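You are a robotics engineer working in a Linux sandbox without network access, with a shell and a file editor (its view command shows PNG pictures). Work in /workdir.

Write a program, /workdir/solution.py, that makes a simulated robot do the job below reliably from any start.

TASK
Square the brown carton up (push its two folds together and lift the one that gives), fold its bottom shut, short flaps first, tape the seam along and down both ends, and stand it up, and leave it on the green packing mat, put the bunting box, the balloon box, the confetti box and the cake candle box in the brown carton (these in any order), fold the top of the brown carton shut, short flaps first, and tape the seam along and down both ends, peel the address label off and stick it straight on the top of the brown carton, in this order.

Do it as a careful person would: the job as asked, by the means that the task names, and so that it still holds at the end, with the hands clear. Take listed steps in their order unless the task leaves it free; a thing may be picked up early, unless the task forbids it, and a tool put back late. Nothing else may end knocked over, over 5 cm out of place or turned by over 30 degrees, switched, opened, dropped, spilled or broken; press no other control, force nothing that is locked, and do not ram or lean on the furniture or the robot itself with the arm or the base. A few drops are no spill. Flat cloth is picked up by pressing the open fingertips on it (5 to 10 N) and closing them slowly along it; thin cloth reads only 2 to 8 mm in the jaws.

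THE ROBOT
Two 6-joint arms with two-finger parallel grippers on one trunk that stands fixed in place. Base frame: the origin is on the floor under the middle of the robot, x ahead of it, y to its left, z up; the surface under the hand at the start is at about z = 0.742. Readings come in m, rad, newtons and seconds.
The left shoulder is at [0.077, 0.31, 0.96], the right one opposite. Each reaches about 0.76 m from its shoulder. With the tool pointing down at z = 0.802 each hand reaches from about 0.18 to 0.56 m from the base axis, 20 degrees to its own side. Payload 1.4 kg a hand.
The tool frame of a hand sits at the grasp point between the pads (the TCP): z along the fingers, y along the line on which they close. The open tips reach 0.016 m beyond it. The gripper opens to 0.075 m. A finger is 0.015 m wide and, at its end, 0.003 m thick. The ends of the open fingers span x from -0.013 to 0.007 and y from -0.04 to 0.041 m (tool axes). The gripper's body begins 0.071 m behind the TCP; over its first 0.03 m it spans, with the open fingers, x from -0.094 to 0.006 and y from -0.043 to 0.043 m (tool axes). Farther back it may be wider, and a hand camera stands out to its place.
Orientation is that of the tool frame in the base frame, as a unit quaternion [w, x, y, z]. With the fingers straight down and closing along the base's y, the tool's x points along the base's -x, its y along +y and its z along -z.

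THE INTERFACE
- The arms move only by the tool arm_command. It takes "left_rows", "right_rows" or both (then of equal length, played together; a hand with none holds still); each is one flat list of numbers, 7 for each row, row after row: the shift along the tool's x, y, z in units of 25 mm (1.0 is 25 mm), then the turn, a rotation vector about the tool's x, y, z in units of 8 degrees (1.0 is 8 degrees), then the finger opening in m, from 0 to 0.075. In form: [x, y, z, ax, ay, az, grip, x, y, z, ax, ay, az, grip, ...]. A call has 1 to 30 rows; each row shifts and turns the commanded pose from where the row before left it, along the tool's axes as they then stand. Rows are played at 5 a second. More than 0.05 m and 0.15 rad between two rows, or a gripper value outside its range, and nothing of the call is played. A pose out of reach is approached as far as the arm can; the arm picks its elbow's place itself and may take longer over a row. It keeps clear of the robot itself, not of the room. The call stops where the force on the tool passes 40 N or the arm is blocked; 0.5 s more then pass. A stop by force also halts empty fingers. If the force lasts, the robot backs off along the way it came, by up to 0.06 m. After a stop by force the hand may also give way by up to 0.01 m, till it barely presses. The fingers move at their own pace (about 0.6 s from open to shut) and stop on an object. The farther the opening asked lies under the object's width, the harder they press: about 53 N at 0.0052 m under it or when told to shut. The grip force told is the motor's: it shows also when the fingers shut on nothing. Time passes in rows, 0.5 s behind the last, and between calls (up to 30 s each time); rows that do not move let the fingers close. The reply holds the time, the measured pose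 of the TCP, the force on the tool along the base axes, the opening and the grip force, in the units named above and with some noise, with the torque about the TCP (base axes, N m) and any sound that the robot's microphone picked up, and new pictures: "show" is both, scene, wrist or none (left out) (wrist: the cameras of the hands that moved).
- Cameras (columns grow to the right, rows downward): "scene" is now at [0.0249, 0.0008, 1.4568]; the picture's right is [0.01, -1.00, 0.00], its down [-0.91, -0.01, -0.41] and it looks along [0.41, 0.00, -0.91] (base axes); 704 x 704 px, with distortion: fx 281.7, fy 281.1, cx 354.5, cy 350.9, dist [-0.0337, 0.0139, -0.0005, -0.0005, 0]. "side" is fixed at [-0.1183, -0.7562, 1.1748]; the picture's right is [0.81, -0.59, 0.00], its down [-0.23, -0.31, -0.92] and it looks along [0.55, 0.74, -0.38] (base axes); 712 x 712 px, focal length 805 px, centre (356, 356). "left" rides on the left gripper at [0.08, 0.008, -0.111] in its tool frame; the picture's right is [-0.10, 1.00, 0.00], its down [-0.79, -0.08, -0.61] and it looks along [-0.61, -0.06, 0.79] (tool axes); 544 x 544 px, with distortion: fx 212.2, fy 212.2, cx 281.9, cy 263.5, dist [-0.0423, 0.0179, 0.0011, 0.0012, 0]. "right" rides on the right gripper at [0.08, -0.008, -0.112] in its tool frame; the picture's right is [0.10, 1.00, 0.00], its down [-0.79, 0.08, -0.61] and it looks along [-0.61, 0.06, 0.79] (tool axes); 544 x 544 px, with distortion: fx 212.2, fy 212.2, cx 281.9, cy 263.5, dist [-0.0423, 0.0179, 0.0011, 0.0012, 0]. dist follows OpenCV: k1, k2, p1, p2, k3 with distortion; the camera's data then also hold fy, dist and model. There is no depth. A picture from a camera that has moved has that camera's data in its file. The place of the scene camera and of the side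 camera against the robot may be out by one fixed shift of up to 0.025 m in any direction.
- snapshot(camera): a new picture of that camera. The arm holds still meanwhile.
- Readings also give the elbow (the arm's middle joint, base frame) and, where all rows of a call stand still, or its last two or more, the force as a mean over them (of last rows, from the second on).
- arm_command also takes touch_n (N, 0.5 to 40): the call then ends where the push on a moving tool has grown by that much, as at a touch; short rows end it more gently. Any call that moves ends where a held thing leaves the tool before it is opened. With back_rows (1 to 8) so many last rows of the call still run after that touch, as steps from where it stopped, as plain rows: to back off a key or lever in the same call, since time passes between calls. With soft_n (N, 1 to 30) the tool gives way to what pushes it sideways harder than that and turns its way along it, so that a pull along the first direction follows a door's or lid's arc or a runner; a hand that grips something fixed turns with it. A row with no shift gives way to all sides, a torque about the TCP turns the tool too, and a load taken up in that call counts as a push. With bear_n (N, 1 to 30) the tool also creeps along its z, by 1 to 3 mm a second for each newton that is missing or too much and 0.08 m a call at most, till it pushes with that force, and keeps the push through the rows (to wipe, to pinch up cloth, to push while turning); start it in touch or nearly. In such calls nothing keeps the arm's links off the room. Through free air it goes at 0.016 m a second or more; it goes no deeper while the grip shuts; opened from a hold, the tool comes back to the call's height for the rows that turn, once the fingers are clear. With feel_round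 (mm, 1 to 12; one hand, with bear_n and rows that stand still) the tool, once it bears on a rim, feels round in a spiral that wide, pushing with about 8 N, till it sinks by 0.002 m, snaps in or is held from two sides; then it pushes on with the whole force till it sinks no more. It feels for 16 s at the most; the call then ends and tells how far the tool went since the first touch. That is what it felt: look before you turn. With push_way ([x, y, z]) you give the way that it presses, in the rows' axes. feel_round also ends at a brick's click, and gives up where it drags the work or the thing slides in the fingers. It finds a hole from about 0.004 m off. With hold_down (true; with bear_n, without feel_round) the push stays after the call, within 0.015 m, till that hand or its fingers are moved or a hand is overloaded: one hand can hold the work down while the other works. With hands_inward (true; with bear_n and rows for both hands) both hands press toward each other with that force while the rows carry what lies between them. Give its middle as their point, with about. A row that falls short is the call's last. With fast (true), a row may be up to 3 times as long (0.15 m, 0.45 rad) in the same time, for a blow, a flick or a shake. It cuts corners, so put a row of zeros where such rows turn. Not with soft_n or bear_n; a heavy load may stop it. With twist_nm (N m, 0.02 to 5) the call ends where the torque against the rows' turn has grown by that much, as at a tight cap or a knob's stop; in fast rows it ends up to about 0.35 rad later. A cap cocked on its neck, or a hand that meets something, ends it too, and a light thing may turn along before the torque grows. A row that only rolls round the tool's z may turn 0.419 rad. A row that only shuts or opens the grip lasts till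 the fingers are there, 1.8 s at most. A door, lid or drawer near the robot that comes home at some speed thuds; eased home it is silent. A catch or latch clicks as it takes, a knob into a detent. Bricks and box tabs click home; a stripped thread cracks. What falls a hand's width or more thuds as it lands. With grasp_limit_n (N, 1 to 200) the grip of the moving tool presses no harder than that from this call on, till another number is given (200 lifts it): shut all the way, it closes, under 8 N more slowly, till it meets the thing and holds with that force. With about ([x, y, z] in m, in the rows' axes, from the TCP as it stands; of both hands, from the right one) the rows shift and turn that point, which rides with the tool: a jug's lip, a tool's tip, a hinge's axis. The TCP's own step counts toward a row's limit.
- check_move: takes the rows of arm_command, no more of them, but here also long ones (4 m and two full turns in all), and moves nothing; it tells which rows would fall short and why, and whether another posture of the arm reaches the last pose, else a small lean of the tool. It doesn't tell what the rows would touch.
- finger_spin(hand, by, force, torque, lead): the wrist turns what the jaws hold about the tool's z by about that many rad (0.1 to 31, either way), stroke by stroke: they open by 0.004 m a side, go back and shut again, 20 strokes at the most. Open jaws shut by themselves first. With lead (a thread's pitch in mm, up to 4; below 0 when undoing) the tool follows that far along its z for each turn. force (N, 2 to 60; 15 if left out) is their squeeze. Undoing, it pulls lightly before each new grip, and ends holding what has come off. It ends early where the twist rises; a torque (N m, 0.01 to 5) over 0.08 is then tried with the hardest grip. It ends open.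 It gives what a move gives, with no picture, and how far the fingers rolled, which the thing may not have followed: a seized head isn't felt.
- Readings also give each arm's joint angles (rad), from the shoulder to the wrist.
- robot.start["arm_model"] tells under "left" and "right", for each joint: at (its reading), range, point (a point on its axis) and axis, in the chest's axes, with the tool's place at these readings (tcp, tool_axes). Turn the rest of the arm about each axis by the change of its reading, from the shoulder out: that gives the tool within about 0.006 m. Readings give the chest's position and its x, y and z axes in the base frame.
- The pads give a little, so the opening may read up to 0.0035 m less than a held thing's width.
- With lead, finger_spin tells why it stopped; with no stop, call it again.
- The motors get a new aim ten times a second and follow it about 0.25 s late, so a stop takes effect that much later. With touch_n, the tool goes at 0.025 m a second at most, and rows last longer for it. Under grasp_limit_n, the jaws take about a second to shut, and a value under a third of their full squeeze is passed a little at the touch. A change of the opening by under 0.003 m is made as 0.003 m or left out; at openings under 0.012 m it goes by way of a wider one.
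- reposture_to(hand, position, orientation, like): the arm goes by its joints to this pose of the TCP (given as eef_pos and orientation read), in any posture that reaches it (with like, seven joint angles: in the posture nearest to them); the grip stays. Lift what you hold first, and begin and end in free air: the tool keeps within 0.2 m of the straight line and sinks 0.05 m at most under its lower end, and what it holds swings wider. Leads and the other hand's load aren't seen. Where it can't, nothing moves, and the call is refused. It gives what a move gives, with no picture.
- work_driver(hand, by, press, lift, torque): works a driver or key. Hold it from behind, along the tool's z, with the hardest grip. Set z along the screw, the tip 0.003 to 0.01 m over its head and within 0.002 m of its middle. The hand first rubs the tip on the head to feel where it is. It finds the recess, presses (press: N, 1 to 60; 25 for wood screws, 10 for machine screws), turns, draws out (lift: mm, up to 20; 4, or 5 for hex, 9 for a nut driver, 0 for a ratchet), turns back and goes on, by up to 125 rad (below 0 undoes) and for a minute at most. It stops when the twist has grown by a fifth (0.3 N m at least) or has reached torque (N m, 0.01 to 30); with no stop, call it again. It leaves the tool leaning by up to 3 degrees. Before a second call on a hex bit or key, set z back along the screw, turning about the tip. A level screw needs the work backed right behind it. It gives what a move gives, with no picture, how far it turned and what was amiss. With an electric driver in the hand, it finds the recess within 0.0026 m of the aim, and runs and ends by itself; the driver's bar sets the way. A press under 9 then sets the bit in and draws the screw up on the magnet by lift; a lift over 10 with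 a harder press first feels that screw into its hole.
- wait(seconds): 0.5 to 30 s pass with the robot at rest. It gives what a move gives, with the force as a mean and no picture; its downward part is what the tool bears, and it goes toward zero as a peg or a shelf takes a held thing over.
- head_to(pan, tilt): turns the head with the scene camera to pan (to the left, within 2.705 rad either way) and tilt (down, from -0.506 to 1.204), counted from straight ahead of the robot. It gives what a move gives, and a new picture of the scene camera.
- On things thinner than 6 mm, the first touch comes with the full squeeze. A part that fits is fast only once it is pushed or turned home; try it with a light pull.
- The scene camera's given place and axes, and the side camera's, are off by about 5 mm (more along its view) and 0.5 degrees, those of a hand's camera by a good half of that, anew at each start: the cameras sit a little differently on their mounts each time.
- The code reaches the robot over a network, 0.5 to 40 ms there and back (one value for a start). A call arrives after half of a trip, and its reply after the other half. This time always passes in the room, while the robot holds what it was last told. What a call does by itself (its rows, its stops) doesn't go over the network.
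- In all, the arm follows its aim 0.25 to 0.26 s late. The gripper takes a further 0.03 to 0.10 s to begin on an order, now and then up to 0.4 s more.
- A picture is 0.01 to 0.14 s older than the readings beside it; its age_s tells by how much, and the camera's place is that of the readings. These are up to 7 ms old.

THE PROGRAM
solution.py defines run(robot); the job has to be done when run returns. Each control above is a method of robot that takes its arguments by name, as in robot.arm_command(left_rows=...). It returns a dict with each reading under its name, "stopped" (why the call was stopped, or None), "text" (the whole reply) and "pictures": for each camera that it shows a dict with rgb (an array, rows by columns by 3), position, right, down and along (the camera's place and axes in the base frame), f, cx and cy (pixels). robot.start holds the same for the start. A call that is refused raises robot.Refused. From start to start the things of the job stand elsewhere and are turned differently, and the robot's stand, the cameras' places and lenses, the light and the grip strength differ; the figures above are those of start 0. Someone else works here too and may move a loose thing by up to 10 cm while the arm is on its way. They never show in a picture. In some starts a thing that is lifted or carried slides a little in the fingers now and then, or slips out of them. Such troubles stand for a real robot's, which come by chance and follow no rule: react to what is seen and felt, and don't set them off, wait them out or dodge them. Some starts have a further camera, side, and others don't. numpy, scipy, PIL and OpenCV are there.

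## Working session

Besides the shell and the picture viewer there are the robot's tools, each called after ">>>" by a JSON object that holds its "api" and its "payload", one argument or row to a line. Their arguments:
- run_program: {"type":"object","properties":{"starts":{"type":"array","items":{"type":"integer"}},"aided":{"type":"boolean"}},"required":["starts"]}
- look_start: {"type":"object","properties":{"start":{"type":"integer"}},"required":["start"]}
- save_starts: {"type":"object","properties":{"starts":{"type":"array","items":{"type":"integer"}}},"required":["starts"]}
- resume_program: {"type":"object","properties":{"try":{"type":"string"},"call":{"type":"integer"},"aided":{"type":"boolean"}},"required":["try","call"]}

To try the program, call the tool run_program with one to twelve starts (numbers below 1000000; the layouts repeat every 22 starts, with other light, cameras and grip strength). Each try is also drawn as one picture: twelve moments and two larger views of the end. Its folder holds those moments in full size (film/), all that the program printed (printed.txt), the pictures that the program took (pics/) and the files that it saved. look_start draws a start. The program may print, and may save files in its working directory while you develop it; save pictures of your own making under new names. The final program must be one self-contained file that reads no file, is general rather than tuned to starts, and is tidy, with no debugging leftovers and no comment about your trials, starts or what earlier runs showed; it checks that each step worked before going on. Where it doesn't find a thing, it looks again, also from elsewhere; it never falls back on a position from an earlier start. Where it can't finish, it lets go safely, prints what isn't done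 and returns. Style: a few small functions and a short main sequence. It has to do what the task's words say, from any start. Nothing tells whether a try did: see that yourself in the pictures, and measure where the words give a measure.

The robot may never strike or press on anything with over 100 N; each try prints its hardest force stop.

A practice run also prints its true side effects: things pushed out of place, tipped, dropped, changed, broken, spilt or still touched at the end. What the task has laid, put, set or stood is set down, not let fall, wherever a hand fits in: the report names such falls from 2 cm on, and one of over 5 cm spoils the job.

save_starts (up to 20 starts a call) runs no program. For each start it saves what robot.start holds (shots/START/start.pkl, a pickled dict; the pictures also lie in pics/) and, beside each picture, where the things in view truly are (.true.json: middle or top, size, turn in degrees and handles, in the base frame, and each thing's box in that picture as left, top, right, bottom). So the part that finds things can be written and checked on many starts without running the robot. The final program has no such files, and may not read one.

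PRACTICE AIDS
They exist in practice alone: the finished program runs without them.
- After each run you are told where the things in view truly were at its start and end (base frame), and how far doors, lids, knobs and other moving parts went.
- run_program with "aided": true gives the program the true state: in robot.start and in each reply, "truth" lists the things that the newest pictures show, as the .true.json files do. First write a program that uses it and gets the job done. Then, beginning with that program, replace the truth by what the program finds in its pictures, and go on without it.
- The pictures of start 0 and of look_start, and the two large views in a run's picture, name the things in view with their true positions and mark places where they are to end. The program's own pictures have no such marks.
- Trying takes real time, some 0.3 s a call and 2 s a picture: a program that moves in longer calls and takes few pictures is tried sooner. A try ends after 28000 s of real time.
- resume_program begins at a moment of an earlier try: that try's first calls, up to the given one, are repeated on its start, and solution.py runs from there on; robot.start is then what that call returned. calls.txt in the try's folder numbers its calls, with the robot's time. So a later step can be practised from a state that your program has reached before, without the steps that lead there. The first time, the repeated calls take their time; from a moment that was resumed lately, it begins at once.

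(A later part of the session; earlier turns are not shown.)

```bash
cd /workdir && cat src/f_see.py src/f_watch.py
```

```text
# ---------------------------------------------------------------- fitting models to a picture

HUES = {"carton": (15, 41, 0.2), "red": (345, 372, 0.42), "bunting box": (315, 350, 0.14), "cake candle box": (200, 240, 0.25),
        "balloon box": (85, 142, 0.18), "confetti box": (43, 62, 0.35), "mat": (146, 178, 0.22)}
EDGES = np.array([a + (b - a) * np.linspace(0, 1, 13)[:, None] for a, b in product(CORNERS, CORNERS) if (b - a).sum() == abs(b - a).sum() == 2])


class View:
    """What a picture shows of colours and edges, but for the parts that the given balls hide."""

    def __init__(self, cam, hiding=()):
        self.cam, hidden = cam, np.zeros(cam.image.shape[:2], np.uint8)
        self.hue, self.strength, self.light = cv2.split(cv2.cvtColor(cv2.GaussianBlur(cam.image, (0, 0), 0.6), cv2.COLOR_RGB2HSV))
        for *p, radius in hiding:
            depth = (p - cam.p) @ cam.R[:, 2]
            if depth > 0.15:
                cv2.circle(hidden, cam.pixel(p).astype(int).tolist(), int(cam.f[0] * (radius + 0.012) / depth * 1.2), 1, -1)
        self.dark = (self.light < 0.53) & (self.strength < np.where(abs(self.hue - 235) < 45, 0.38, 0.15))
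        self.bare = hidden == 0
        shade = np.log(cv2.GaussianBlur(cam.image, (0, 0), 0.7) + 0.1)
        steep = np.hypot(cv2.Sobel(shade, -1, 1, 0), cv2.Sobel(shade, -1, 0, 1)).mean(2) / 8
        self.edges = (steep / (steep + 0.08) - 0.2).astype(np.float32) * self.bare

    def coloured(self, name):
        if name == "dark":
            return self.dark & self.bare
        low, high, least = HUES[name]
        return ((self.hue - low) % 360 < high - low) & (self.strength > least) & ~self.dark & self.bare

    def patch(self, name, zone):
        """The convex outline, filled, of the largest patch of this colour within the zone, or None."""
        mask = self.coloured(name) & zone
        count, parts = cv2.connectedComponents(cv2.morphologyEx(mask.astype(np.uint8), cv2.MORPH_CLOSE, np.ones((5, 5))))
        sizes = np.bincount(parts[mask], minlength=count + 1)
        if sizes.max() < 40:
            return None
        outline = cv2.convexHull(cv2.findNonZero((parts == sizes.argmax()).astype(np.uint8)))
        return cv2.fillConvexPoly(np.zeros(mask.shape, np.uint8), outline, 1) > 0

    def votes(self, mask, unknown=False):
        return (np.where(mask, 1, -1) * (self.bare & ~(unknown & ~mask))).astype(np.float32)

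    def cover(self, votes, solids):
        """The sum of the votes under the outlines of these convex solids."""
        outlines = [cv2.convexHull((self.cam.pixel(points) * 16).clip(-1e5, 1e5).astype(np.int32)) for points in solids]
        every = np.vstack(outlines)[:, 0] // 16
        (left, top), (right, bottom) = np.maximum(every.min(0) - 1, 0), every.max(0).clip(0) + 3
        votes = votes[top:bottom, left:right]
        canvas = np.zeros(votes.shape, np.uint8)
        for outline in outlines if votes.size else ():
            cv2.fillConvexPoly(canvas, outline - np.int32([left, top]) * 16, 255, cv2.LINE_AA, 4)
        return float((canvas * votes).sum()) / 255

    def agreement(self, mask, solids):
        """The share that the mask and the outlines of these solids have in common, dark parts left aside."""
        votes = self.votes(mask, self.dark)
        return self.cover(np.maximum(votes, 0), solids) / max(1, (votes > 0).sum() - self.cover(np.minimum(votes, 0), solids))

    def along_edges(self, blocks):
        """How well the edges of these blocks, as far as they don't hide each other, lie on the picture's edges."""
        P = np.concatenate([block.points(EDGES[block.half[abs(EDGES[:, 0] - EDGES[:, 1]).argmax(1)] > 0.005]) for block in blocks])
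        uv, rays = self.cam.pixel(P), ((P[:, 1:] + P[:, :-1]) / 2 - self.cam.p).reshape(-1, 3)
        seen = np.ones(len(rays), bool)
        for block in blocks:
            d, eye = block.R.T @ rays.T + 1e-9, ((self.cam.p - block.p) @ block.R)[:, None]
            middle, half = -eye / d, block.half[:, None] / abs(d)
            enter = (middle - half).max(0)
            seen &= (enter > (middle + half).min(0)) | (enter > 0.999)
        values = np.nan_to_num(sample(self.edges, (uv[:, 1:] + uv[:, :-1]) / 2)) * np.linalg.norm(np.diff(uv, axis=1), axis=2)
        return float(values.ravel() @ seen)

    def match(self, votes, blocks, weight=4):
        return self.cover(votes, [block.points(CORNERS) for block in blocks]) + weight * self.along_edges(blocks)


def search(score, spread, rounds=24, count=40):
    """The numbers, within some spreads of zero, that score best: each round draws new ones round the last round's best."""
    chance, mean, cov = np.random.default_rng(0), np.zeros(len(spread)), np.diag(np.square(spread))
    for _ in range(rounds):
        tries = np.vstack([mean, chance.multivariate_normal(mean, cov, count)])
        best = tries[np.argsort([-score(x) for x in tries])[:count // 5]]
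        mean, cov = best.mean(0), 0.6 * cov + 0.4 * (best - mean).T @ (best - mean) / len(best)
    return mean


def best_place(view, mask, height, score, yaws):
    """The point at this height and the axes that score best, starting from the middle of the mask."""
    p = view.cam.on_level(np.argwhere(mask).mean(0)[::-1], height)
    yaw = max(yaws * DEG, key=lambda yaw: score(p, rot(yaw * Z)))
    x = search(lambda x: score(p + (x[0], x[1], 0), rot((yaw + x[2]) * Z)), (0.008, 0.008, 0.12), 16, 30)
    return p + (x[0], x[1], 0), rot((yaw + x[2]) * Z)


# ---------------------------------------------------------------- finding the things

BOXES = {"cake candle box": V(0.085, 0.045, 0.022), "bunting box": V(0.1, 0.052, 0.03),
         "balloon box": V(0.08, 0.05, 0.036), "confetti box": V(0.07, 0.05, 0.035)}
FEEDER, LABEL, GUN_SIZE = V(0.118, 0.12, 0.075), V(0.114, 0.076), V(0.307, 0.125, 0.058)
BOARD_LEAN = 28 * DEG
RING = np.array([(np.cos(a), np.sin(a), z) for a in np.arange(20) * np.pi / 10 for z in (-1, 1)])
GUN_PARTS = (CORNERS * (0.0624, 0.009, 0.013) + (-0.088, -0.0146, 0.0046), RING * (0.034, 0.034, 0) + (0.0363, 0.0106, 0.0264),
             RING * (0.0536, 0.0536, 0.024) + (0.0363, 0.0106, 0.0033))


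class Gun(Block):
    """The tape gun on its side: x from the handle to the nose, y toward the roll."""

    def __init__(self, p, R):
        super().__init__(p, R, GUN_SIZE / 2)
        self.parts = [Block(p + R @ middle, R, half) for middle, half in (
            ((-0.088, -0.0175, 0), (0.066, 0.02, 0.022)), ((0.036, 0.01, 0), (0.054, 0.054, 0.029)), ((0.11, -0.035, 0), (0.045, 0.028, 0.029)))]

    def clearance(self, balls):
        return min(part.clearance(balls) for part in self.parts)


def table_zone(cam, mat, low=(-0.22, -0.66), high=(0.42, 0.66)):
    """The pixels that show this part of the table."""
    rows, columns = cam.image.shape[:2]
    rays = cam.ray(np.stack(np.meshgrid(np.arange(2.0, columns, 4), np.arange(2.0, rows, 4)), -1))
    P = (cam.p + rays * (mat[2] - cam.p[2]) / np.minimum(rays[..., 2:], -1e-3) - mat)[..., :2]
    return cv2.resize(((P > low) & (P < high)).all(2).astype(np.uint8), (columns, rows), interpolation=cv2.INTER_NEAREST) > 0


def find_mat(cam):
    """The middle of the mat's top, going by the camera's given place, or None."""
    mask = View(cam).coloured("mat") & table_zone(cam, V(0.5, 0, TABLE_TOP), (-0.3, -0.45), (0.35, 0.45))
    P = cam.on_level(np.argwhere(cv2.erode(mask.astype(np.uint8), np.ones((2, 2))))[:, ::-1] - 0.5, MAT_TOP) if mask.sum() > 800 else []
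    return np.percentile(P, (0.5, 99.5), axis=0).mean(0) if len(P) > 300 else None


def find_block(view, colour, size, zone, yaws=np.arange(-90, 90, 15), more=lambda block: []):
    """The block of this size and colour that lies on the table, or None; more gives further blocks that show their edges with it."""
    mask = view.patch(colour, zone)
    if mask is None:
        return None
    votes = view.votes(mask, view.dark)

    def score(p, R):
        block = Block(p, R, size / 2)
        return view.cover(votes, [block.points(CORNERS)]) + 4 * view.along_edges([block, *more(block)])

    block = Block(*best_place(view, mask, TABLE_TOP + size[2] / 2, score, yaws), size / 2)
    return block if view.agreement(mask, [block.points(CORNERS)]) > 0.5 else None


def label_on(feeder):
    return Block(feeder.points(V(-0.44, 0, 1.01)), feeder.R, V(*LABEL / 2, 0.0002))


def find_feeder(view, zone):
    """The label feeder, its x along the label from the end that stands out, or None."""
    return find_block(view, "dark", FEEDER, zone, np.arange(-180, 180, 4), lambda feeder: [label_on(feeder)])


def reds_in(view, zone):
    return cv2.morphologyEx((view.coloured("red") & zone).astype(np.uint8), cv2.MORPH_OPEN, np.ones((3, 3))) > 0


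def find_gun(view, zone):
    """The gun as it lies on its side, found by its red handle and hub and its roll of tape, or None."""
    red, origin = reds_in(view, zone), V(-0.03, -0.003, 0.012)
    if red.sum() < 100:
        return None
    reds, wholes = view.votes(view.coloured("red"), view.dark), view.votes(view.coloured("red") | view.coloured("carton"), view.dark)

    def score(p, R):
        handle, hub, roll = [p + (points - origin) @ R.T for points in GUN_PARTS]
        return view.cover(reds, [handle, hub]) + view.cover(wholes, [handle, roll])

    p, R = best_place(view, red, TABLE_TOP + GUN_SIZE[2] / 2 + origin[2], score, np.arange(-180, 180, 12))
    return Gun(p - R @ origin, R) if score(p, R) > 1.5 * red.sum() else None


def find_board(view, mat):
    """The board that leans behind the mat, placed by its brown drawings; without them, the room where it could be."""
    brown = view.coloured("carton") & (view.strength > 0.27)
    _, parts, stats, _ = cv2.connectedComponentsWithStats(brown.astype(np.uint8))
    elsewhere = np.unique(parts[~table_zone(view.cam, mat, (0.165, -0.42), (1.2, 0.5)) | cv2.dilate(view.coloured("red").astype(np.uint8), np.ones((5, 5))) > 0])
    pixels = np.argwhere(~np.isin(parts, elsewhere) & (stats[parts, cv2.CC_STAT_AREA] > 30))[:, ::-1] * 1.0
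    R, foot, width = rot(BOARD_LEAN * Y), mat + V(0.175, 0, 0), 0.26
    if len(pixels) > 300:
        foot[0] = np.percentile(view.cam.on_level(pixels, TABLE_TOP + 0.017)[:, 0], 0.5) - 0.012
        rays = view.cam.ray(pixels)
        across = view.cam.p[1] + rays[:, 1] * ((foot - view.cam.p) @ R[:, 0]) / (rays @ R[:, 0])
        foot[1], width = np.percentile(across, (1, 99)).mean(), 0.22
    return Block(foot + R @ V(0.01, 0, 0.15), R, V(0.01, width, 0.15))


def loose_flaps(carton):
    """The flaps whose angle a picture has to tell."""
    if abs(carton.R[2, 1]) < 0.5:
        return [(carton.facing(Z), TOP if carton.rigid else BOTTOM)]
    return [] if carton.shut(carton.upper) else [(wall, carton.upper) for wall in WALLS]


def fit_carton(view, votes, guess, far=False):
    """The carton near guess that fits the picture best, and its score; with far, it may be well off."""
    flaps, skewing = loose_flaps(guess), not guess.rigid
    trust = np.r_[0.14, [0.2] * len(flaps)]

    def varied(x):
        bent = {key: min(guess.flaps[key] + angle, (77 if key[0] in ("front", "back") else 91) * DEG) for key, angle in zip(flaps, x[4:])}
        carton = guess.but(skew=max(guess.skew + x[3] * skewing, 2 * DEG), flaps={**guess.flaps, **bent})
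        return carton.placed(V(*(guess.middle[:2] + x[:2]), carton.middle[2]), rot(x[2] * Z) @ guess.R)

    def score(x):
        return view.match(votes, varied(x).blocks()) - 12 * np.log1p(np.square(x[3:] / trust)).sum()

    x = search(score, np.r_[V(0.05, 0.05, 0.3) if far else V(0.009, 0.009, 0.05), trust], 14, 40)
    for n, key in enumerate(flaps):
        x = max([x] + [np.where(np.arange(len(x)) == 4 + n, angle - guess.flaps[key], x) for angle in np.arange(-40, 91, 10) * DEG], key=score)
    x = x + search(lambda step: score(x + step), np.r_[0.003, 0.003, 0.02, trust / 2.5], 16, 40)
    return varied(x), score(x)


# ---------------------------------------------------------------- keeping an eye on the table

def head_view(rig):
    cam = Camera(rig.call("snapshot", camera="scene")["pictures"]["scene"])
    return View(cam.moved(rig.head_error, cam.p), np.vstack([hand.body(hand.pose) for hand in rig.hands]))


def find_thing(view, mat, name):
    if name == "feeder":
        return find_feeder(view, table_zone(view.cam, mat, (-0.15, 0), (0.42, 0.66)))
    zone = table_zone(view.cam, mat)
    return find_gun(view, zone) if name == "gun" else find_block(view, name, BOXES[name], zone)


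def still_there(view, mat, name, thing):
    """How well the picture agrees with the thing lying where it did, from 0 to 1."""
    zone = table_zone(view.cam, thing.p, (-0.2, -0.2), (0.2, 0.2)) & table_zone(view.cam, mat)
    if name == "gun":
        return view.agreement(reds_in(view, zone), [thing.p + points @ thing.R.T for points in GUN_PARTS[:2]])
    mask = view.patch("dark" if name == "feeder" else name, zone)
    return 0.0 if mask is None else view.agreement(mask, [thing.points(CORNERS)])


def reach_for(rig, hand, name, pose, blocks):
    """Bring the hand over the pose in which it is to grip this thing, and make sure that the thing is still there."""
    rig.travel(hand, raised(pose, 0.06), blocks)
    rig.settle({hand: raised(pose, 0.045)}, within=0.002)
    share = still_there(View(rig.look(hand)), rig.mat, name, rig.things[name])
    wrist_log(rig, hand, name, share)  # DEV
    if share < 0.45:
        raise Failed(f"the {name} has moved")


def find_flat_carton(view, mat):
    flat, votes = Carton(V(0, 0, MAT_TOP + BOARD), LYING), view.votes(view.coloured("carton"))
    mask = view.patch("carton", table_zone(view.cam, mat, (-0.3, -0.3), (0.25, 0.3)))
    if mask is None:
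        return None
    return flat.placed(*best_place(view, mask, flat.middle[2], lambda p, R: view.match(votes, flat.placed(p, R).blocks()), np.arange(-150, 30, 10)))


def outline(cam, carton, rim):
    """The pixels that the carton covers, and so many more round it."""
    hull = cv2.convexHull(cam.pixel(np.vstack([block.points(CORNERS) for block in carton.blocks()])).astype(np.int32))
    return cv2.dilate(cv2.fillConvexPoly(np.zeros(cam.image.shape[:2], np.uint8), hull, 1), np.ones((2 * rim + 1,) * 2)) > 0


def survey(rig):
    """Find the mat, measure the hands and the head against it, and find the things."""
    rig.swing({hand: parked(hand) for hand in rig.hands})
    for pan, tilt in ((0, 1.15), (0, 0.95), (0.3, 1.1), (-0.3, 1.1)):
        cam = Camera(rig.call("head_to", pan=pan, tilt=tilt)["pictures"]["scene"])
        if rig.mat is None:
            rig.mat = find_mat(cam)
            if rig.mat is None:
                continue
            calibrate(rig)
        fit = fit_to_mat(cam, rig.mat, cam.p, np.r_[[0.02] * 3, [0.012] * 3], rough=True)
        if fit is None:
            continue
        rig.head_error = fit[0]
        view = head_view(rig)
        found = {name: find_thing(view, rig.mat, name) for name in [*BOXES, "gun", "feeder"] if name not in rig.things}
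        rig.things.update({name: thing for name, thing in found.items() if thing}, board=find_board(view, rig.mat))
        rig.carton = find_flat_carton(view, rig.mat)
        if rig.carton and all(found.values()):
            drawn = view.coloured("carton") & ~outline(view.cam, rig.carton, 3) & table_zone(view.cam, rig.mat, (0.16, -0.42), (1.2, 0.5))
            rig.also_brown, rig.gun_home = cv2.dilate(drawn.astype(np.uint8), np.ones((3, 3))) > 0, rig.things["gun"]
            return
    raise Failed("not all things were found")


def carton_votes(rig, view):
    """For each pixel, 1 where it shows the carton, -1 where it doesn't, and 0 where it can't tell."""
    unknown = view.dark | np.any([view.coloured(name) for name in BOXES], 0)
    votes = view.votes(view.coloured("carton"), unknown) * ~rig.also_brown
    if "gun" in rig.things:
        roll = view.cam.pixel(rig.things["gun"].p + GUN_PARTS[2] * 1.15 @ rig.things["gun"].R.T)
        cv2.fillConvexPoly(votes, cv2.convexHull(roll.astype(np.int32)), 0)
    return votes


def misfit(view, votes, carton):
    """The pixels that speak against the carton standing so, as a share of those that it covers."""
    solids = [block.points(CORNERS) for block in carton.blocks()]
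    brown, other = (cv2.erode((votes * sign > 0).astype(np.float32), np.ones((3, 3))) for sign in (1, -1))
    brown *= outline(view.cam, carton, 25)
    return (view.cover(other, solids) + brown.sum() - view.cover(brown, solids)) / max(view.cover(abs(votes), solids), 1)


def confirm(rig, carton):
    """Make sure that the carton still stands where it was seen."""
    view = head_view(rig)
    wrong = misfit(view, carton_votes(rig, view), carton)
    say('   confirm %.3f' % wrong)  # DEV
    if wrong > 0.09:
        raise Failed("the carton has moved")


def shows_tape(view, carton):
    """Whether a strip of stronger colour runs along the whole seam."""
    spots = carton.top + np.linspace(-0.09, 0.09, 10)[:, None, None] * carton.seam + V(-0.01, 0.01, -0.06, 0.06)[:, None] * cross(Z, carton.seam)
    strength = sample(view.strength, view.cam.pixel(spots))
    say('   tape', strength.T[:, ::3].ravel().round(2))  # DEV
    return (strength[:, :2].mean(1) > np.median(strength[:, 2:]) + 0.1).mean() > 0.85


def follow_things(rig, view):
    """Find again those things on the table that no longer lie where they did."""
    for name in [*BOXES, "gun", "feeder"]:
        if name not in rig.stowed and (name not in rig.things or still_there(view, rig.mat, name, rig.things[name]) < 0.72):
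            thing = find_thing(view, rig.mat, name)
            say('   refind', name, name in rig.things and (still_there(view, rig.mat, name, rig.things[name]), rig.things[name].p), thing and (still_there(view, rig.mat, name, thing), thing.p))  # DEV
            if thing and still_there(view, rig.mat, name, thing) > 0.6:
                rig.things[name] = thing


def tipped(carton):
    """The carton as it would lie or stand if it had tipped over toward the robot or away from it."""
    for angle in (np.pi / 2, -np.pi / 2):
        fallen = carton.placed(carton.middle, rot(carton.seam * angle) @ carton.R)
        lowest = min(block.points(CORNERS)[:, 2].min() for block in fallen.blocks())
        yield fallen.but(p=fallen.p + (MAT_TOP - lowest) * Z)


def see(rig, expected, before=None):
    """Look how the carton stands now: as expected, as before, or else anywhere near."""
    view = head_view(rig)
    follow_things(rig, view)
    votes = carton_votes(rig, view)
    guesses = [expected] + [before] * (before is not None and not (before.like(expected, 0.01) and abs(before.skew - expected.skew) < 0.2))
    fits = [fit_carton(view, votes, guess) for guess in guesses[:1]]
    if misfit(view, votes, fits[0][0]) > 0.04 or not fits[0][0].like(expected, 0.03, 8 * DEG):
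        guesses += [*tipped(guesses[-1])] * int(expected.skew > 60 * DEG and len(guesses) == 1)
        fits += [fit_carton(view, votes, guess, far) for guess in guesses for far in (False, True)]
    rig.carton = max(fits, key=lambda fit: fit[1])[0]
    seen_log(rig, view, votes, expected, before, rig.carton)  # DEV
    if misfit(view, votes, rig.carton) < 0.06:
        return rig.carton
    raise Failed("the carton doesn't show as it should")
```

```bash
cd /workdir && cat src/g_handle.py src/h_square.py src/i_flaps.py
```

```text
# ---------------------------------------------------------------- handling the carton by a flap

def turning(carton, goal, angle, height):
    """The steps by which the carton is lifted, turned by angle about its length and set down like goal."""
    rest = rotvec(goal.R @ (rot(carton.seam * angle) @ carton.R).T)
    last = min(height, goal.middle[2] + 0.025)
    return [carton, *[carton.placed(V(*(carton.middle + (goal.middle - carton.middle) * t)[:2], np.interp(t, (0.7, 1), (height, last))),
                                    rot(rest * t) @ rot(carton.seam * angle * t) @ carton.R)
                      for t in np.linspace(0, 1, int(abs(angle) / 0.39) + 4)], goal]


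def take_flap(rig, steps, name, end, hands, grips, dip=0.0):
    """Pinch a long flap so that the hand can go through the steps; grips offers where along it, how far out and how slanting.

    With dip, the hand comes turned ahead by that much about the crease."""
    first, flaps = steps[0], [step.flap(name, end) for step in steps]
    crease, out, inward = first.on_flap(name, end)

    def ways(hand):
        for (along, radius, swing), side in product(grips(hand), (1, -1)):
            z = -out * np.cos(swing * DEG) - hand.s * first.seam * np.sin(swing * DEG)
            p, R = crease + out * radius + first.seam * along, frame(z, cross(inward, z) * side)
            poses = [(flap.p + flap.R @ flaps[0].R.T @ (p - flaps[0].p), flap.R @ flaps[0].R.T @ R, 0.0) for flap in flaps]
            poses[0], opening = (p, rot(first.seam * dip) @ R, 0.0), 0.03 + 0.04 * dip
            yield [backed(poses[0], 0.05, opening), backed(poses[0], 0, opening), *poses, backed(poses[-1], 0.045, 0.03)]

    hand, path = choose_hand(rig, ways, list(rig.things.values()), hands)
    park(rig, rig.other(hand), first)
    rig.travel(hand, path[0], first.blocks())
    confirm(rig, first)
    rig.move({hand: path[1:2]}, speed=0.1)
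    if not 0.001 < rig.grip(hand, 0.0, grasp_limit_n=35) < 0.0055:
        raise Failed("the fingers missed the flap")
    return hand, path[2:]


def lead(rig, hand, path):
    """Go through the path with the pinched flap, and let go."""
    rig.move({hand: path[:-1]}, speed=0.08, turn=0.4, rest=1)
    rig.grip(hand, 0.03)
    rig.move({hand: path[-1:]}, speed=0.1)


def take_near_flap(rig, steps, hands):
    carton = steps[0]
    return take_flap(rig, steps, carton.near, carton.upper, hands,
                     lambda hand: [(hand.s * 0.05, 0.058, swing) for swing in (45, 35, 55)])


def slide(rig, carton, goal):
    """Draw the standing carton to goal by its near flap."""
    lead(rig, *take_near_flap(rig, turning(carton, goal, 0, carton.middle[2] + 0.003), rig.hands))
    return goal


# ---------------------------------------------------------------- squaring the carton up

def raise_flap(rig, carton):
    """Slip a fingertip between the two layers and bend the upper flap up, to bare the lower one."""
    u, v, _ = carton.R.T
    yaw, things = bearing(v) / DEG, list(rig.things.values())

    def lift(R):
        arc = [pushing(low_tip(carton.spot(0.085, -0.0365 - FLAP * np.cos(a), 0.0027 + FLAP * np.sin(a)), R, OPEN),
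                       5 * (np.cos(a) * Z + np.sin(a) * v) * (a > 0)) for a in np.linspace(0, 60, 7) * DEG]
        return [low_tip(carton.spot(0.085, -0.139, 0.0027), R, OPEN)] + arc

    hand = rig.right if yaw > -15 else rig.left
    holder = rig.other(hand)
    path = choose(hand, [lift(lean(yaw - hand.s * turn, pitch, camera * hand.s)) for camera in (90, -90) for pitch in (38, 32)
                         for turn in (10, 0, 20, -10, 30, -20, 40, 50, 60)], things, enough=0.02)
    holds = [[tips(carton.spot(0.09 - holder.s * 0.055, -0.02, 0.01), R)]
             for R in leanings(holder, carton.middle, turns=(20, 40, 60, 0, 80), pitches=(60, 50, 45))]
    hold = choose(holder, [way * len(path) for way in holds], things, bodies(hand, path), enough=0.015)[0]
    rig.travel(holder, raised(hold, 0.03), carton.blocks())
    rig.travel(hand, raised(path[0], 0.03), carton.blocks())
    confirm(rig, carton)
    rig.move({holder: [hold, pushing(hold, -16 * Z)], hand: [raised(path[0], 0.008)]}, speed=0.08)
    rig.settle({hand: path[0]}, within=0.0007)
    rig.move({hand: [path[1]]}, speed=0.03)
    rig.move({hand: path[2:]}, speed=0.07, rest=1)
    rig.move({hand: [(path[-1][0] - 0.04 * v + 0.02 * Z, *path[-1][1:3])], holder: [hold, raised(hold, 0.06)]}, speed=0.1)
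    return carton.but(flaps={**carton.flaps, ("back", BOTTOM): -32 * DEG})


def shift(rig, carton, goal):
    """Draw the lying carton over the mat, by its raised flap, to lie like goal."""
    along = np.clip((carton.middle - carton.wall("back").p) @ carton.seam, -0.05, 0.05)
    lead(rig, *take_flap(rig, turning(carton, goal, 0, carton.middle[2] + 0.012), "back", BOTTOM, rig.hands,
                         lambda hand: [(along, 0.056, swing) for swing in (0, 20, -20, 40, -40, 60, -60)]))
    return goal


def upend(rig, carton, goal):
    """Stand the lying carton up like goal, by the upper one of the flaps that point toward the robot."""
    name, steps = carton.facing(Z), turning(carton, goal, 90 * DEG, rig.mat[2] + 0.17)
    dip = max(0.0, carton.flaps[name, goal.upper] + 28 * DEG)
    lead(rig, *take_flap(rig, steps[:1] + steps[1 + int(dip / 0.2):], name, goal.upper, rig.hands,
                         lambda hand: [(hand.s * (LONG / 2 - 0.02), 0.045, swing) for swing in (80, 65, 95, 50) if dip < 0.15]
                         + [(hand.s * along, 0.058, swing) for along in (0.03, 0) for swing in (45, 55, 35)], dip))
    return goal


def fold_walls(rig, carton, angle):
    """Hold the lower layer down, push the free fold toward the other and lift it along its arc up to angle."""
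    left, right = rig.hands
    (u, v, _), things = carton.R.T, list(rig.things.values())
    flat = carton.skew < 20 * DEG
    pins = [tips(carton.spot(0.074 if flat else -0.035, -0.098, 0.001), lean(bearing(v) / DEG - turn, 38, 90))
            for turn in ((15, 10, 20) if flat else (5, 15, 25))]
    before, pin = choose(left, [[backed(pin, 0.055), pin] for pin in pins], things, enough=0.015)

    def on_wall(a, R, off=0.0):
        along, out = u * np.cos(a) + Z * np.sin(a), u * np.sin(a) - Z * np.cos(a)
        return tips(carton.spot(LONG / 2, 0, 0) + along * 0.135 + out * (0.006 + off), R)

    def arc(R):
        angles = np.linspace(max(carton.skew, 8 * DEG), angle, 12)
        start = [tips(carton.spot(0.275, 0, -0.0005), R), pushing(tips(carton.spot(0.249, 0, -0.0005), R), -4 * u)]
        if not flat:
            start = [raised(on_wall(carton.skew, R, 0.01), -0.0)] * 2
            start[0] = (start[0][0] + 0.04 * u, R, 0.0)
        return start + [pushing(on_wall(a, R), 3.5 * (Z * np.cos(a) - u * np.sin(a))) for a in angles]

    path = choose(right, [arc(rot(Z * turn * DEG) @ frame(-Z * np.sin(pitch * DEG) - u * np.cos(pitch * DEG), -v))
                          for pitch in ((50, 45) if flat else (35, 40)) for turn in (0, -20, -40)], things, bodies(left, [pin]))
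    rig.travel(right, raised(path[0], 0.02), carton.blocks())
    rig.travel(left, before, carton.blocks())
    rig.move({left: [raised(pin, 0.005), pin, pushing(pin, -15 * Z + 3 * v)]}, speed=0.08)
    rig.settle({right: path[0]})
    rig.move({right: path[1:]}, speed=0.07, rest=1)
    tell(rig, 'folded')  # DEV
    back = np.linspace(angle, max(angle - 72 * DEG, 15 * DEG), 7)
    rig.move({right: [on_wall(a, path[0][1]) for a in back] + [(on_wall(back[-1], path[0][1])[0] + 0.05 * u, path[0][1])]}, speed=0.1)
    rig.move({left: [pin, raised(pin, 0.005), before]}, speed=0.1)
    return carton.but(skew=angle - 57 * DEG)


def lay_over(rig, carton, goal):
    """Lay the carton, which stands on its open flaps, on its far wall like goal.

    Held between two fingertips near its upper near edge, it hangs aslant, and comes down on that wall."""
    edge, things = goal.flap(goal.facing(-Z), TOP), list(rig.things.values())
    edge = edge.p + edge.R[:, 1] * FLAP / 2
    steps = [carton, *[goal.placed(edge + rot(-a * goal.seam) @ (goal.middle - edge) + lift * Z, rot(-a * goal.seam) @ goal.R)
                       for a, lift in zip(V(40, 40, 30, 20, 10, 0) * DEG, (0.015, 0, 0, 0, 0, 0))]]
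    spot = (0.048 * cross(Z, carton.seam) + 0.027 * Z) @ carton.R

    def squeeze(hand, turn, pitch):
        way = []
        for step in steps:
            inward = -hand.s * step.seam
            p = step.middle + step.R @ spot - inward * (LONG / 2 + BOARD + 0.002)
            z = lean(bearing(inward) / DEG + hand.s * turn, pitch)[:, 2]
            way.append(pushing(tips(p, frame(z, hand.s * unit(cross(z, inward)) - 0.5 * inward)), 11 * inward + 0.5 * Z))
        return [(way[0][0] - 0.03 * unit(way[0][3]), *way[0][1:3]), *way, (way[-1][0] - 0.03 * unit(way[-1][3]), *way[-1][1:3])]

    paths = {hand: choose(hand, [squeeze(hand, *way) for way in product((22, 28, 16), (25, 32))], things) for hand in rig.hands}
    for hand in rig.hands:
        rig.travel(hand, paths[hand][0], carton.blocks())
    rig.settle({hand: path[0] for hand, path in paths.items()}, within=0.002)
    rig.move({hand: [path[1][:3], path[1]] for hand, path in paths.items()}, speed=0.05, rest=1)
    tell(rig, 'squeezed')  # DEV
    rig.move({hand: path[2:3] for hand, path in paths.items()}, speed=0.05, rest=3)
    tell(rig, 'hanging')  # DEV
    rig.move({hand: path[3:-1] for hand, path in paths.items()}, speed=0.06, rest=1)
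    tell(rig, 'down')  # DEV
    rig.move({hand: [path[-2][:3], path[-1]] for hand, path in paths.items()}, speed=0.05)
    return goal


# ---------------------------------------------------------------- folding the flaps

def standing(heading, end):
    """The axes of a carton that stands with this end up and its seam along heading."""
    u = -level(heading)
    return np.column_stack([u, end * Z, cross(u, end * Z)])


def on_flap(carton, name, angle, R, aside, radius=0.055, off=0.0):
    """The pose in which the shut fingertips hold this upper flap at angle, from outside."""
    crease, out, inward = carton.on_flap(name, carton.upper, angle)
    torque = np.clip(0.5 * (angle - carton.flaps[name, carton.upper]), 0, 0.27) * (off == 0)
    return pushing(tips(crease + aside + out * radius - inward * (BOARD / 2 + 0.003 + off), R), inward * torque / radius)


def spread(rig, carton):
    """Bend both long flaps outward at once, so that they leave room for the boxes and the short flaps."""
    s, right, shares = carton.seam, rig.right, np.linspace(0, 1, 6)
    near, far = (carton.flaps[name, carton.upper] * (1 - shares) - 48 * DEG * shares for name in (carton.near, carton.far))
    left, bend = take_flap(rig, [carton.folded(carton.near, a) for a in [*near, *near[-2:-5:-1]]], carton.near, carton.upper, [rig.left],
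                           lambda hand: [(LONG / 2 - 0.02, 0.056, swing) for swing in (85, 75, 95, 65)])

    def push(R, along):
        def at(a, off):
            crease, out, inward = carton.on_flap(carton.far, carton.upper, a)
            return pushing(tips(crease + along * s + out * 0.058 + inward * (BOARD / 2 + 0.003 + off), R), inward * max(-5, 12 * (a - far[0])))
        return [raised(at(far[0], 0.02), 0.04)[:3], at(far[0], 0.02), *[at(a, 0) for a in far]]

    path = choose(right, [push(lean(bearing(s) / DEG - 90 + turn, pitch), along) for along in (0, -0.03) for turn in (0, 20) for pitch in (45, 55, 35)],
                  [carton.flap(name, carton.upper) for name in WALLS if name != carton.far], bodies(left, bend[:1] * 2 + bend[:6]), enough=0.012)
    rig.travel(right, path[0], carton.blocks())
    rig.move({right: path[1:3]}, speed=0.08)
    rig.move({left: bend[1:6], right: path[3:]}, speed=0.06, turn=0.5, rest=3)
    tell(rig, 'spread')  # DEV
    rig.move({left: bend[6:-1], right: [pose[:3] for pose in path[-2:-5:-1]]}, speed=0.08, turn=0.5)
    rig.move({right: path[1::-1]}, speed=0.1)
    lead(rig, left, bend[-2:])
    return carton.folded(carton.near, -19 * DEG).folded(carton.far, -19 * DEG)


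def stroke(rig, carton, hand, last, insets, hold, lever):
    """Push this hand's short flap in up to the angle last, at one of these distances from the near wall.

    The other hand, in the pose hold, answers the level part of the push lever times over."""
    s, square, holder = carton.seam, carton.but(skew=90 * DEG), rig.other(hand)
    name, yaw = carton.facing(hand.s * s), bearing(-hand.s * s) / DEG
    blocks = [*rig.things.values(), *[square.flap(wall, carton.upper) for wall in ("front", "back")]]
    first = carton.flaps[name, carton.upper]

    def arc(turn, steepest, inset):
        def at(now, a, off=0.0):
            across = now.wall(name).R[:, 0] * np.sign(now.wall(name).R[0, 0])
            R = lean(yaw + hand.s * turn, np.interp(a / DEG, (70, 120), (35, steepest)))
            return on_flap(now, name, a, R, across * (inset - WIDE / 2), np.interp(a / DEG, (60, 100), (0.06, 0.052)), off)
        return [at(carton, first, 0.025), at(carton, first, 0.001), *[at(square, a) for a in np.linspace(first + 0.15, last, 9)]]

    path = choose(hand, [arc(*way) for way in product((0, 15, 30), (58, 50), insets)], blocks, [holder.body(holder.pose)], enough=0.006)
    rig.travel(hand, path[0][:3], carton.blocks())
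    rig.settle({hand: path[0][:3]}, within=0.002)
    answers = [pushing(hold, hold[3] - lever * pose[3] * (1, 1, 0) * (pose[3] @ s * hand.s < 0)) for pose in path[1:]]
    rig.move({hand: path[1:], holder: answers}, speed=0.06, turn=0.5, rest=1)
    rig.move({hand: [pose[:3] for pose in path[-2:-7:-1]] + [backed(raised(path[-6], 0.015), 0.04)], holder: [hold]}, speed=0.12)
    return carton.folded(name, min(last - 29 * DEG, 72 * DEG))


def fold_right(rig, carton):
    """Fold the right short flap while the left hand holds the near flap.

    A first stroke creases it close to the held corner, where the push can't shear the walls."""
    left, hold = take_near_flap(rig, [carton], [rig.left])
    carton = stroke(rig, carton, rig.right, 55 * DEG, [0.023], pushing(hold[0], -2 * Z), 1)
    carton = stroke(rig, carton, rig.right, 120 * DEG, (0.075, 0.09), pushing(hold[0], -2 * Z), 1)
    lead(rig, left, hold)
    return carton


def fold_left(rig, carton):
    """Fold the left short flap, while the right hand straddles its wall and holds its flap down in the carton, which locks it square."""
    s, right = carton.seam, rig.right
    crease = carton.on_flap(carton.facing(-s), carton.upper)[0] + 0.03 * cross(Z, s)

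    def straddle(R):
        return [tips(crease + 0.016 * s + 0.045 * Z, R, 0.05), tips(crease + 0.016 * s - 0.008 * Z, R, 0.05),
                pushing(tips(crease + 0.023 * s - 0.026 * Z, R, 0.05), -5 * Z)]

    path = choose(right, [straddle(lean(bearing(s) / DEG - 90, pitch)) for pitch in (85, 75, 95, 67)],
                  [carton.flap(wall, carton.upper) for wall in ("front", "back")], enough=0.006)
    rig.travel(right, path[0], carton.blocks())
    rig.settle({right: path[0]}, within=0.002)
    rig.move({right: path[1:]}, speed=0.06)
    tell(rig, 'braced')  # DEV
    carton = stroke(rig, carton, rig.left, 120 * DEG, (0.06, 0.075), path[-1], 1.4)
    rig.move({right: path[1::-1]}, speed=0.1)
    return carton


def tuck(rig, carton):
    """Hold both short flaps down with the open right hand, and crease the near flap over them."""
    s, right = carton.seam, rig.right
    steps = [carton.folded(carton.near, a) for a in np.r_[np.linspace(carton.flaps[carton.near, carton.upper], 72 * DEG, 7), 42 * DEG]]
    left, fold = take_flap(rig, steps, carton.near, carton.upper, [rig.left],
                           lambda hand: [(LONG / 2 - 0.02, 0.056, swing) for swing in (85, 75, 95)])
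    spot = carton.middle + (TALL / 2 - BOARD / 2) * Z + 0.03 * cross(s, Z)

    def press(R):
        return [tips(spot + 0.05 * Z, R, OPEN), pushing(tips(spot - 0.006 * Z, R, OPEN), -6 * Z)]

    path = choose(right, [press(lean(bearing(s) / DEG - 90, pitch)) for pitch in (80, 72, 65, 58, 52)],
                  [step.flap(wall, carton.upper) for step in steps for wall in ("front", "back")], bodies(left, fold[-3:-2]), enough=0.006)
    rig.travel(right, path[0], carton.blocks())
    rig.settle({right: path[0]})
    rig.move({right: path[1:]}, speed=0.05, rest=1)
    tell(rig, 'pressed')  # DEV
    rig.move({left: fold[:-2]}, speed=0.08, turn=0.4, rest=10)
    tell(rig, 'tucked')  # DEV
    rig.move({right: path[:1]}, speed=0.1)
    lead(rig, left, fold[-2:])
    return steps[-1]


def fold_long(rig, carton):
    """Shut the near flap and then the far one, and leave the left hand's fingers on the two of them."""
    left, right = rig.hands
    s, things = carton.seam, list(rig.things.values())
    yaw = bearing(s) / DEG

    def arc(name, R, along):
        start = carton.flaps[name, carton.upper]
        return [on_flap(carton, name, start, R, along * s, 0.06, off=0.025)] + [
            on_flap(carton, name, a, R, along * s, 0.06) for a in np.linspace(start, 90 * DEG, int(4 - start / 0.3) + 5)]

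    hook = choose(left, [arc(carton.far, lean(yaw - 180 + turn, pitch), LONG / 2 - 0.025)
                         for turn in (0, 10, 20) for pitch in (30, 22)], things)
    push = choose(right, [arc(carton.near, lean(yaw - 90 + turn, pitch), along)
                          for along in (0.0, -0.02) for turn in (25, 40, 10) for pitch in (50, 60)], things, bodies(left, hook), enough=0.012)
    rig.travel(right, push[0][:3], carton.blocks())
    rig.move({right: push[1:] + [pushing(push[-1], -16 * Z)]}, speed=0.06, rest=1)
    carton = carton.folded(carton.near, 90 * DEG)
    rig.travel(left, hook[0][:3], carton.blocks())
    rig.move({left: hook[1:]}, speed=0.06, rest=1)
    tell(rig, 'long in')  # DEV
    hold = tips(carton.middle + (TALL / 2 + 0.005) * Z + (LONG / 2 - 0.025) * s, hook[0][1], 0.034)
    rig.move({left: [raised(hold, 0.003), pushing(hold, -12 * Z)]}, speed=0.02, rest=2)
    rig.move({right: [backed(push[-1], 0.06)]}, speed=0.1)
    return carton.but(skew=90 * DEG, flaps={**carton.flaps, **{(wall, carton.upper): 90 * DEG for wall in WALLS}})
```

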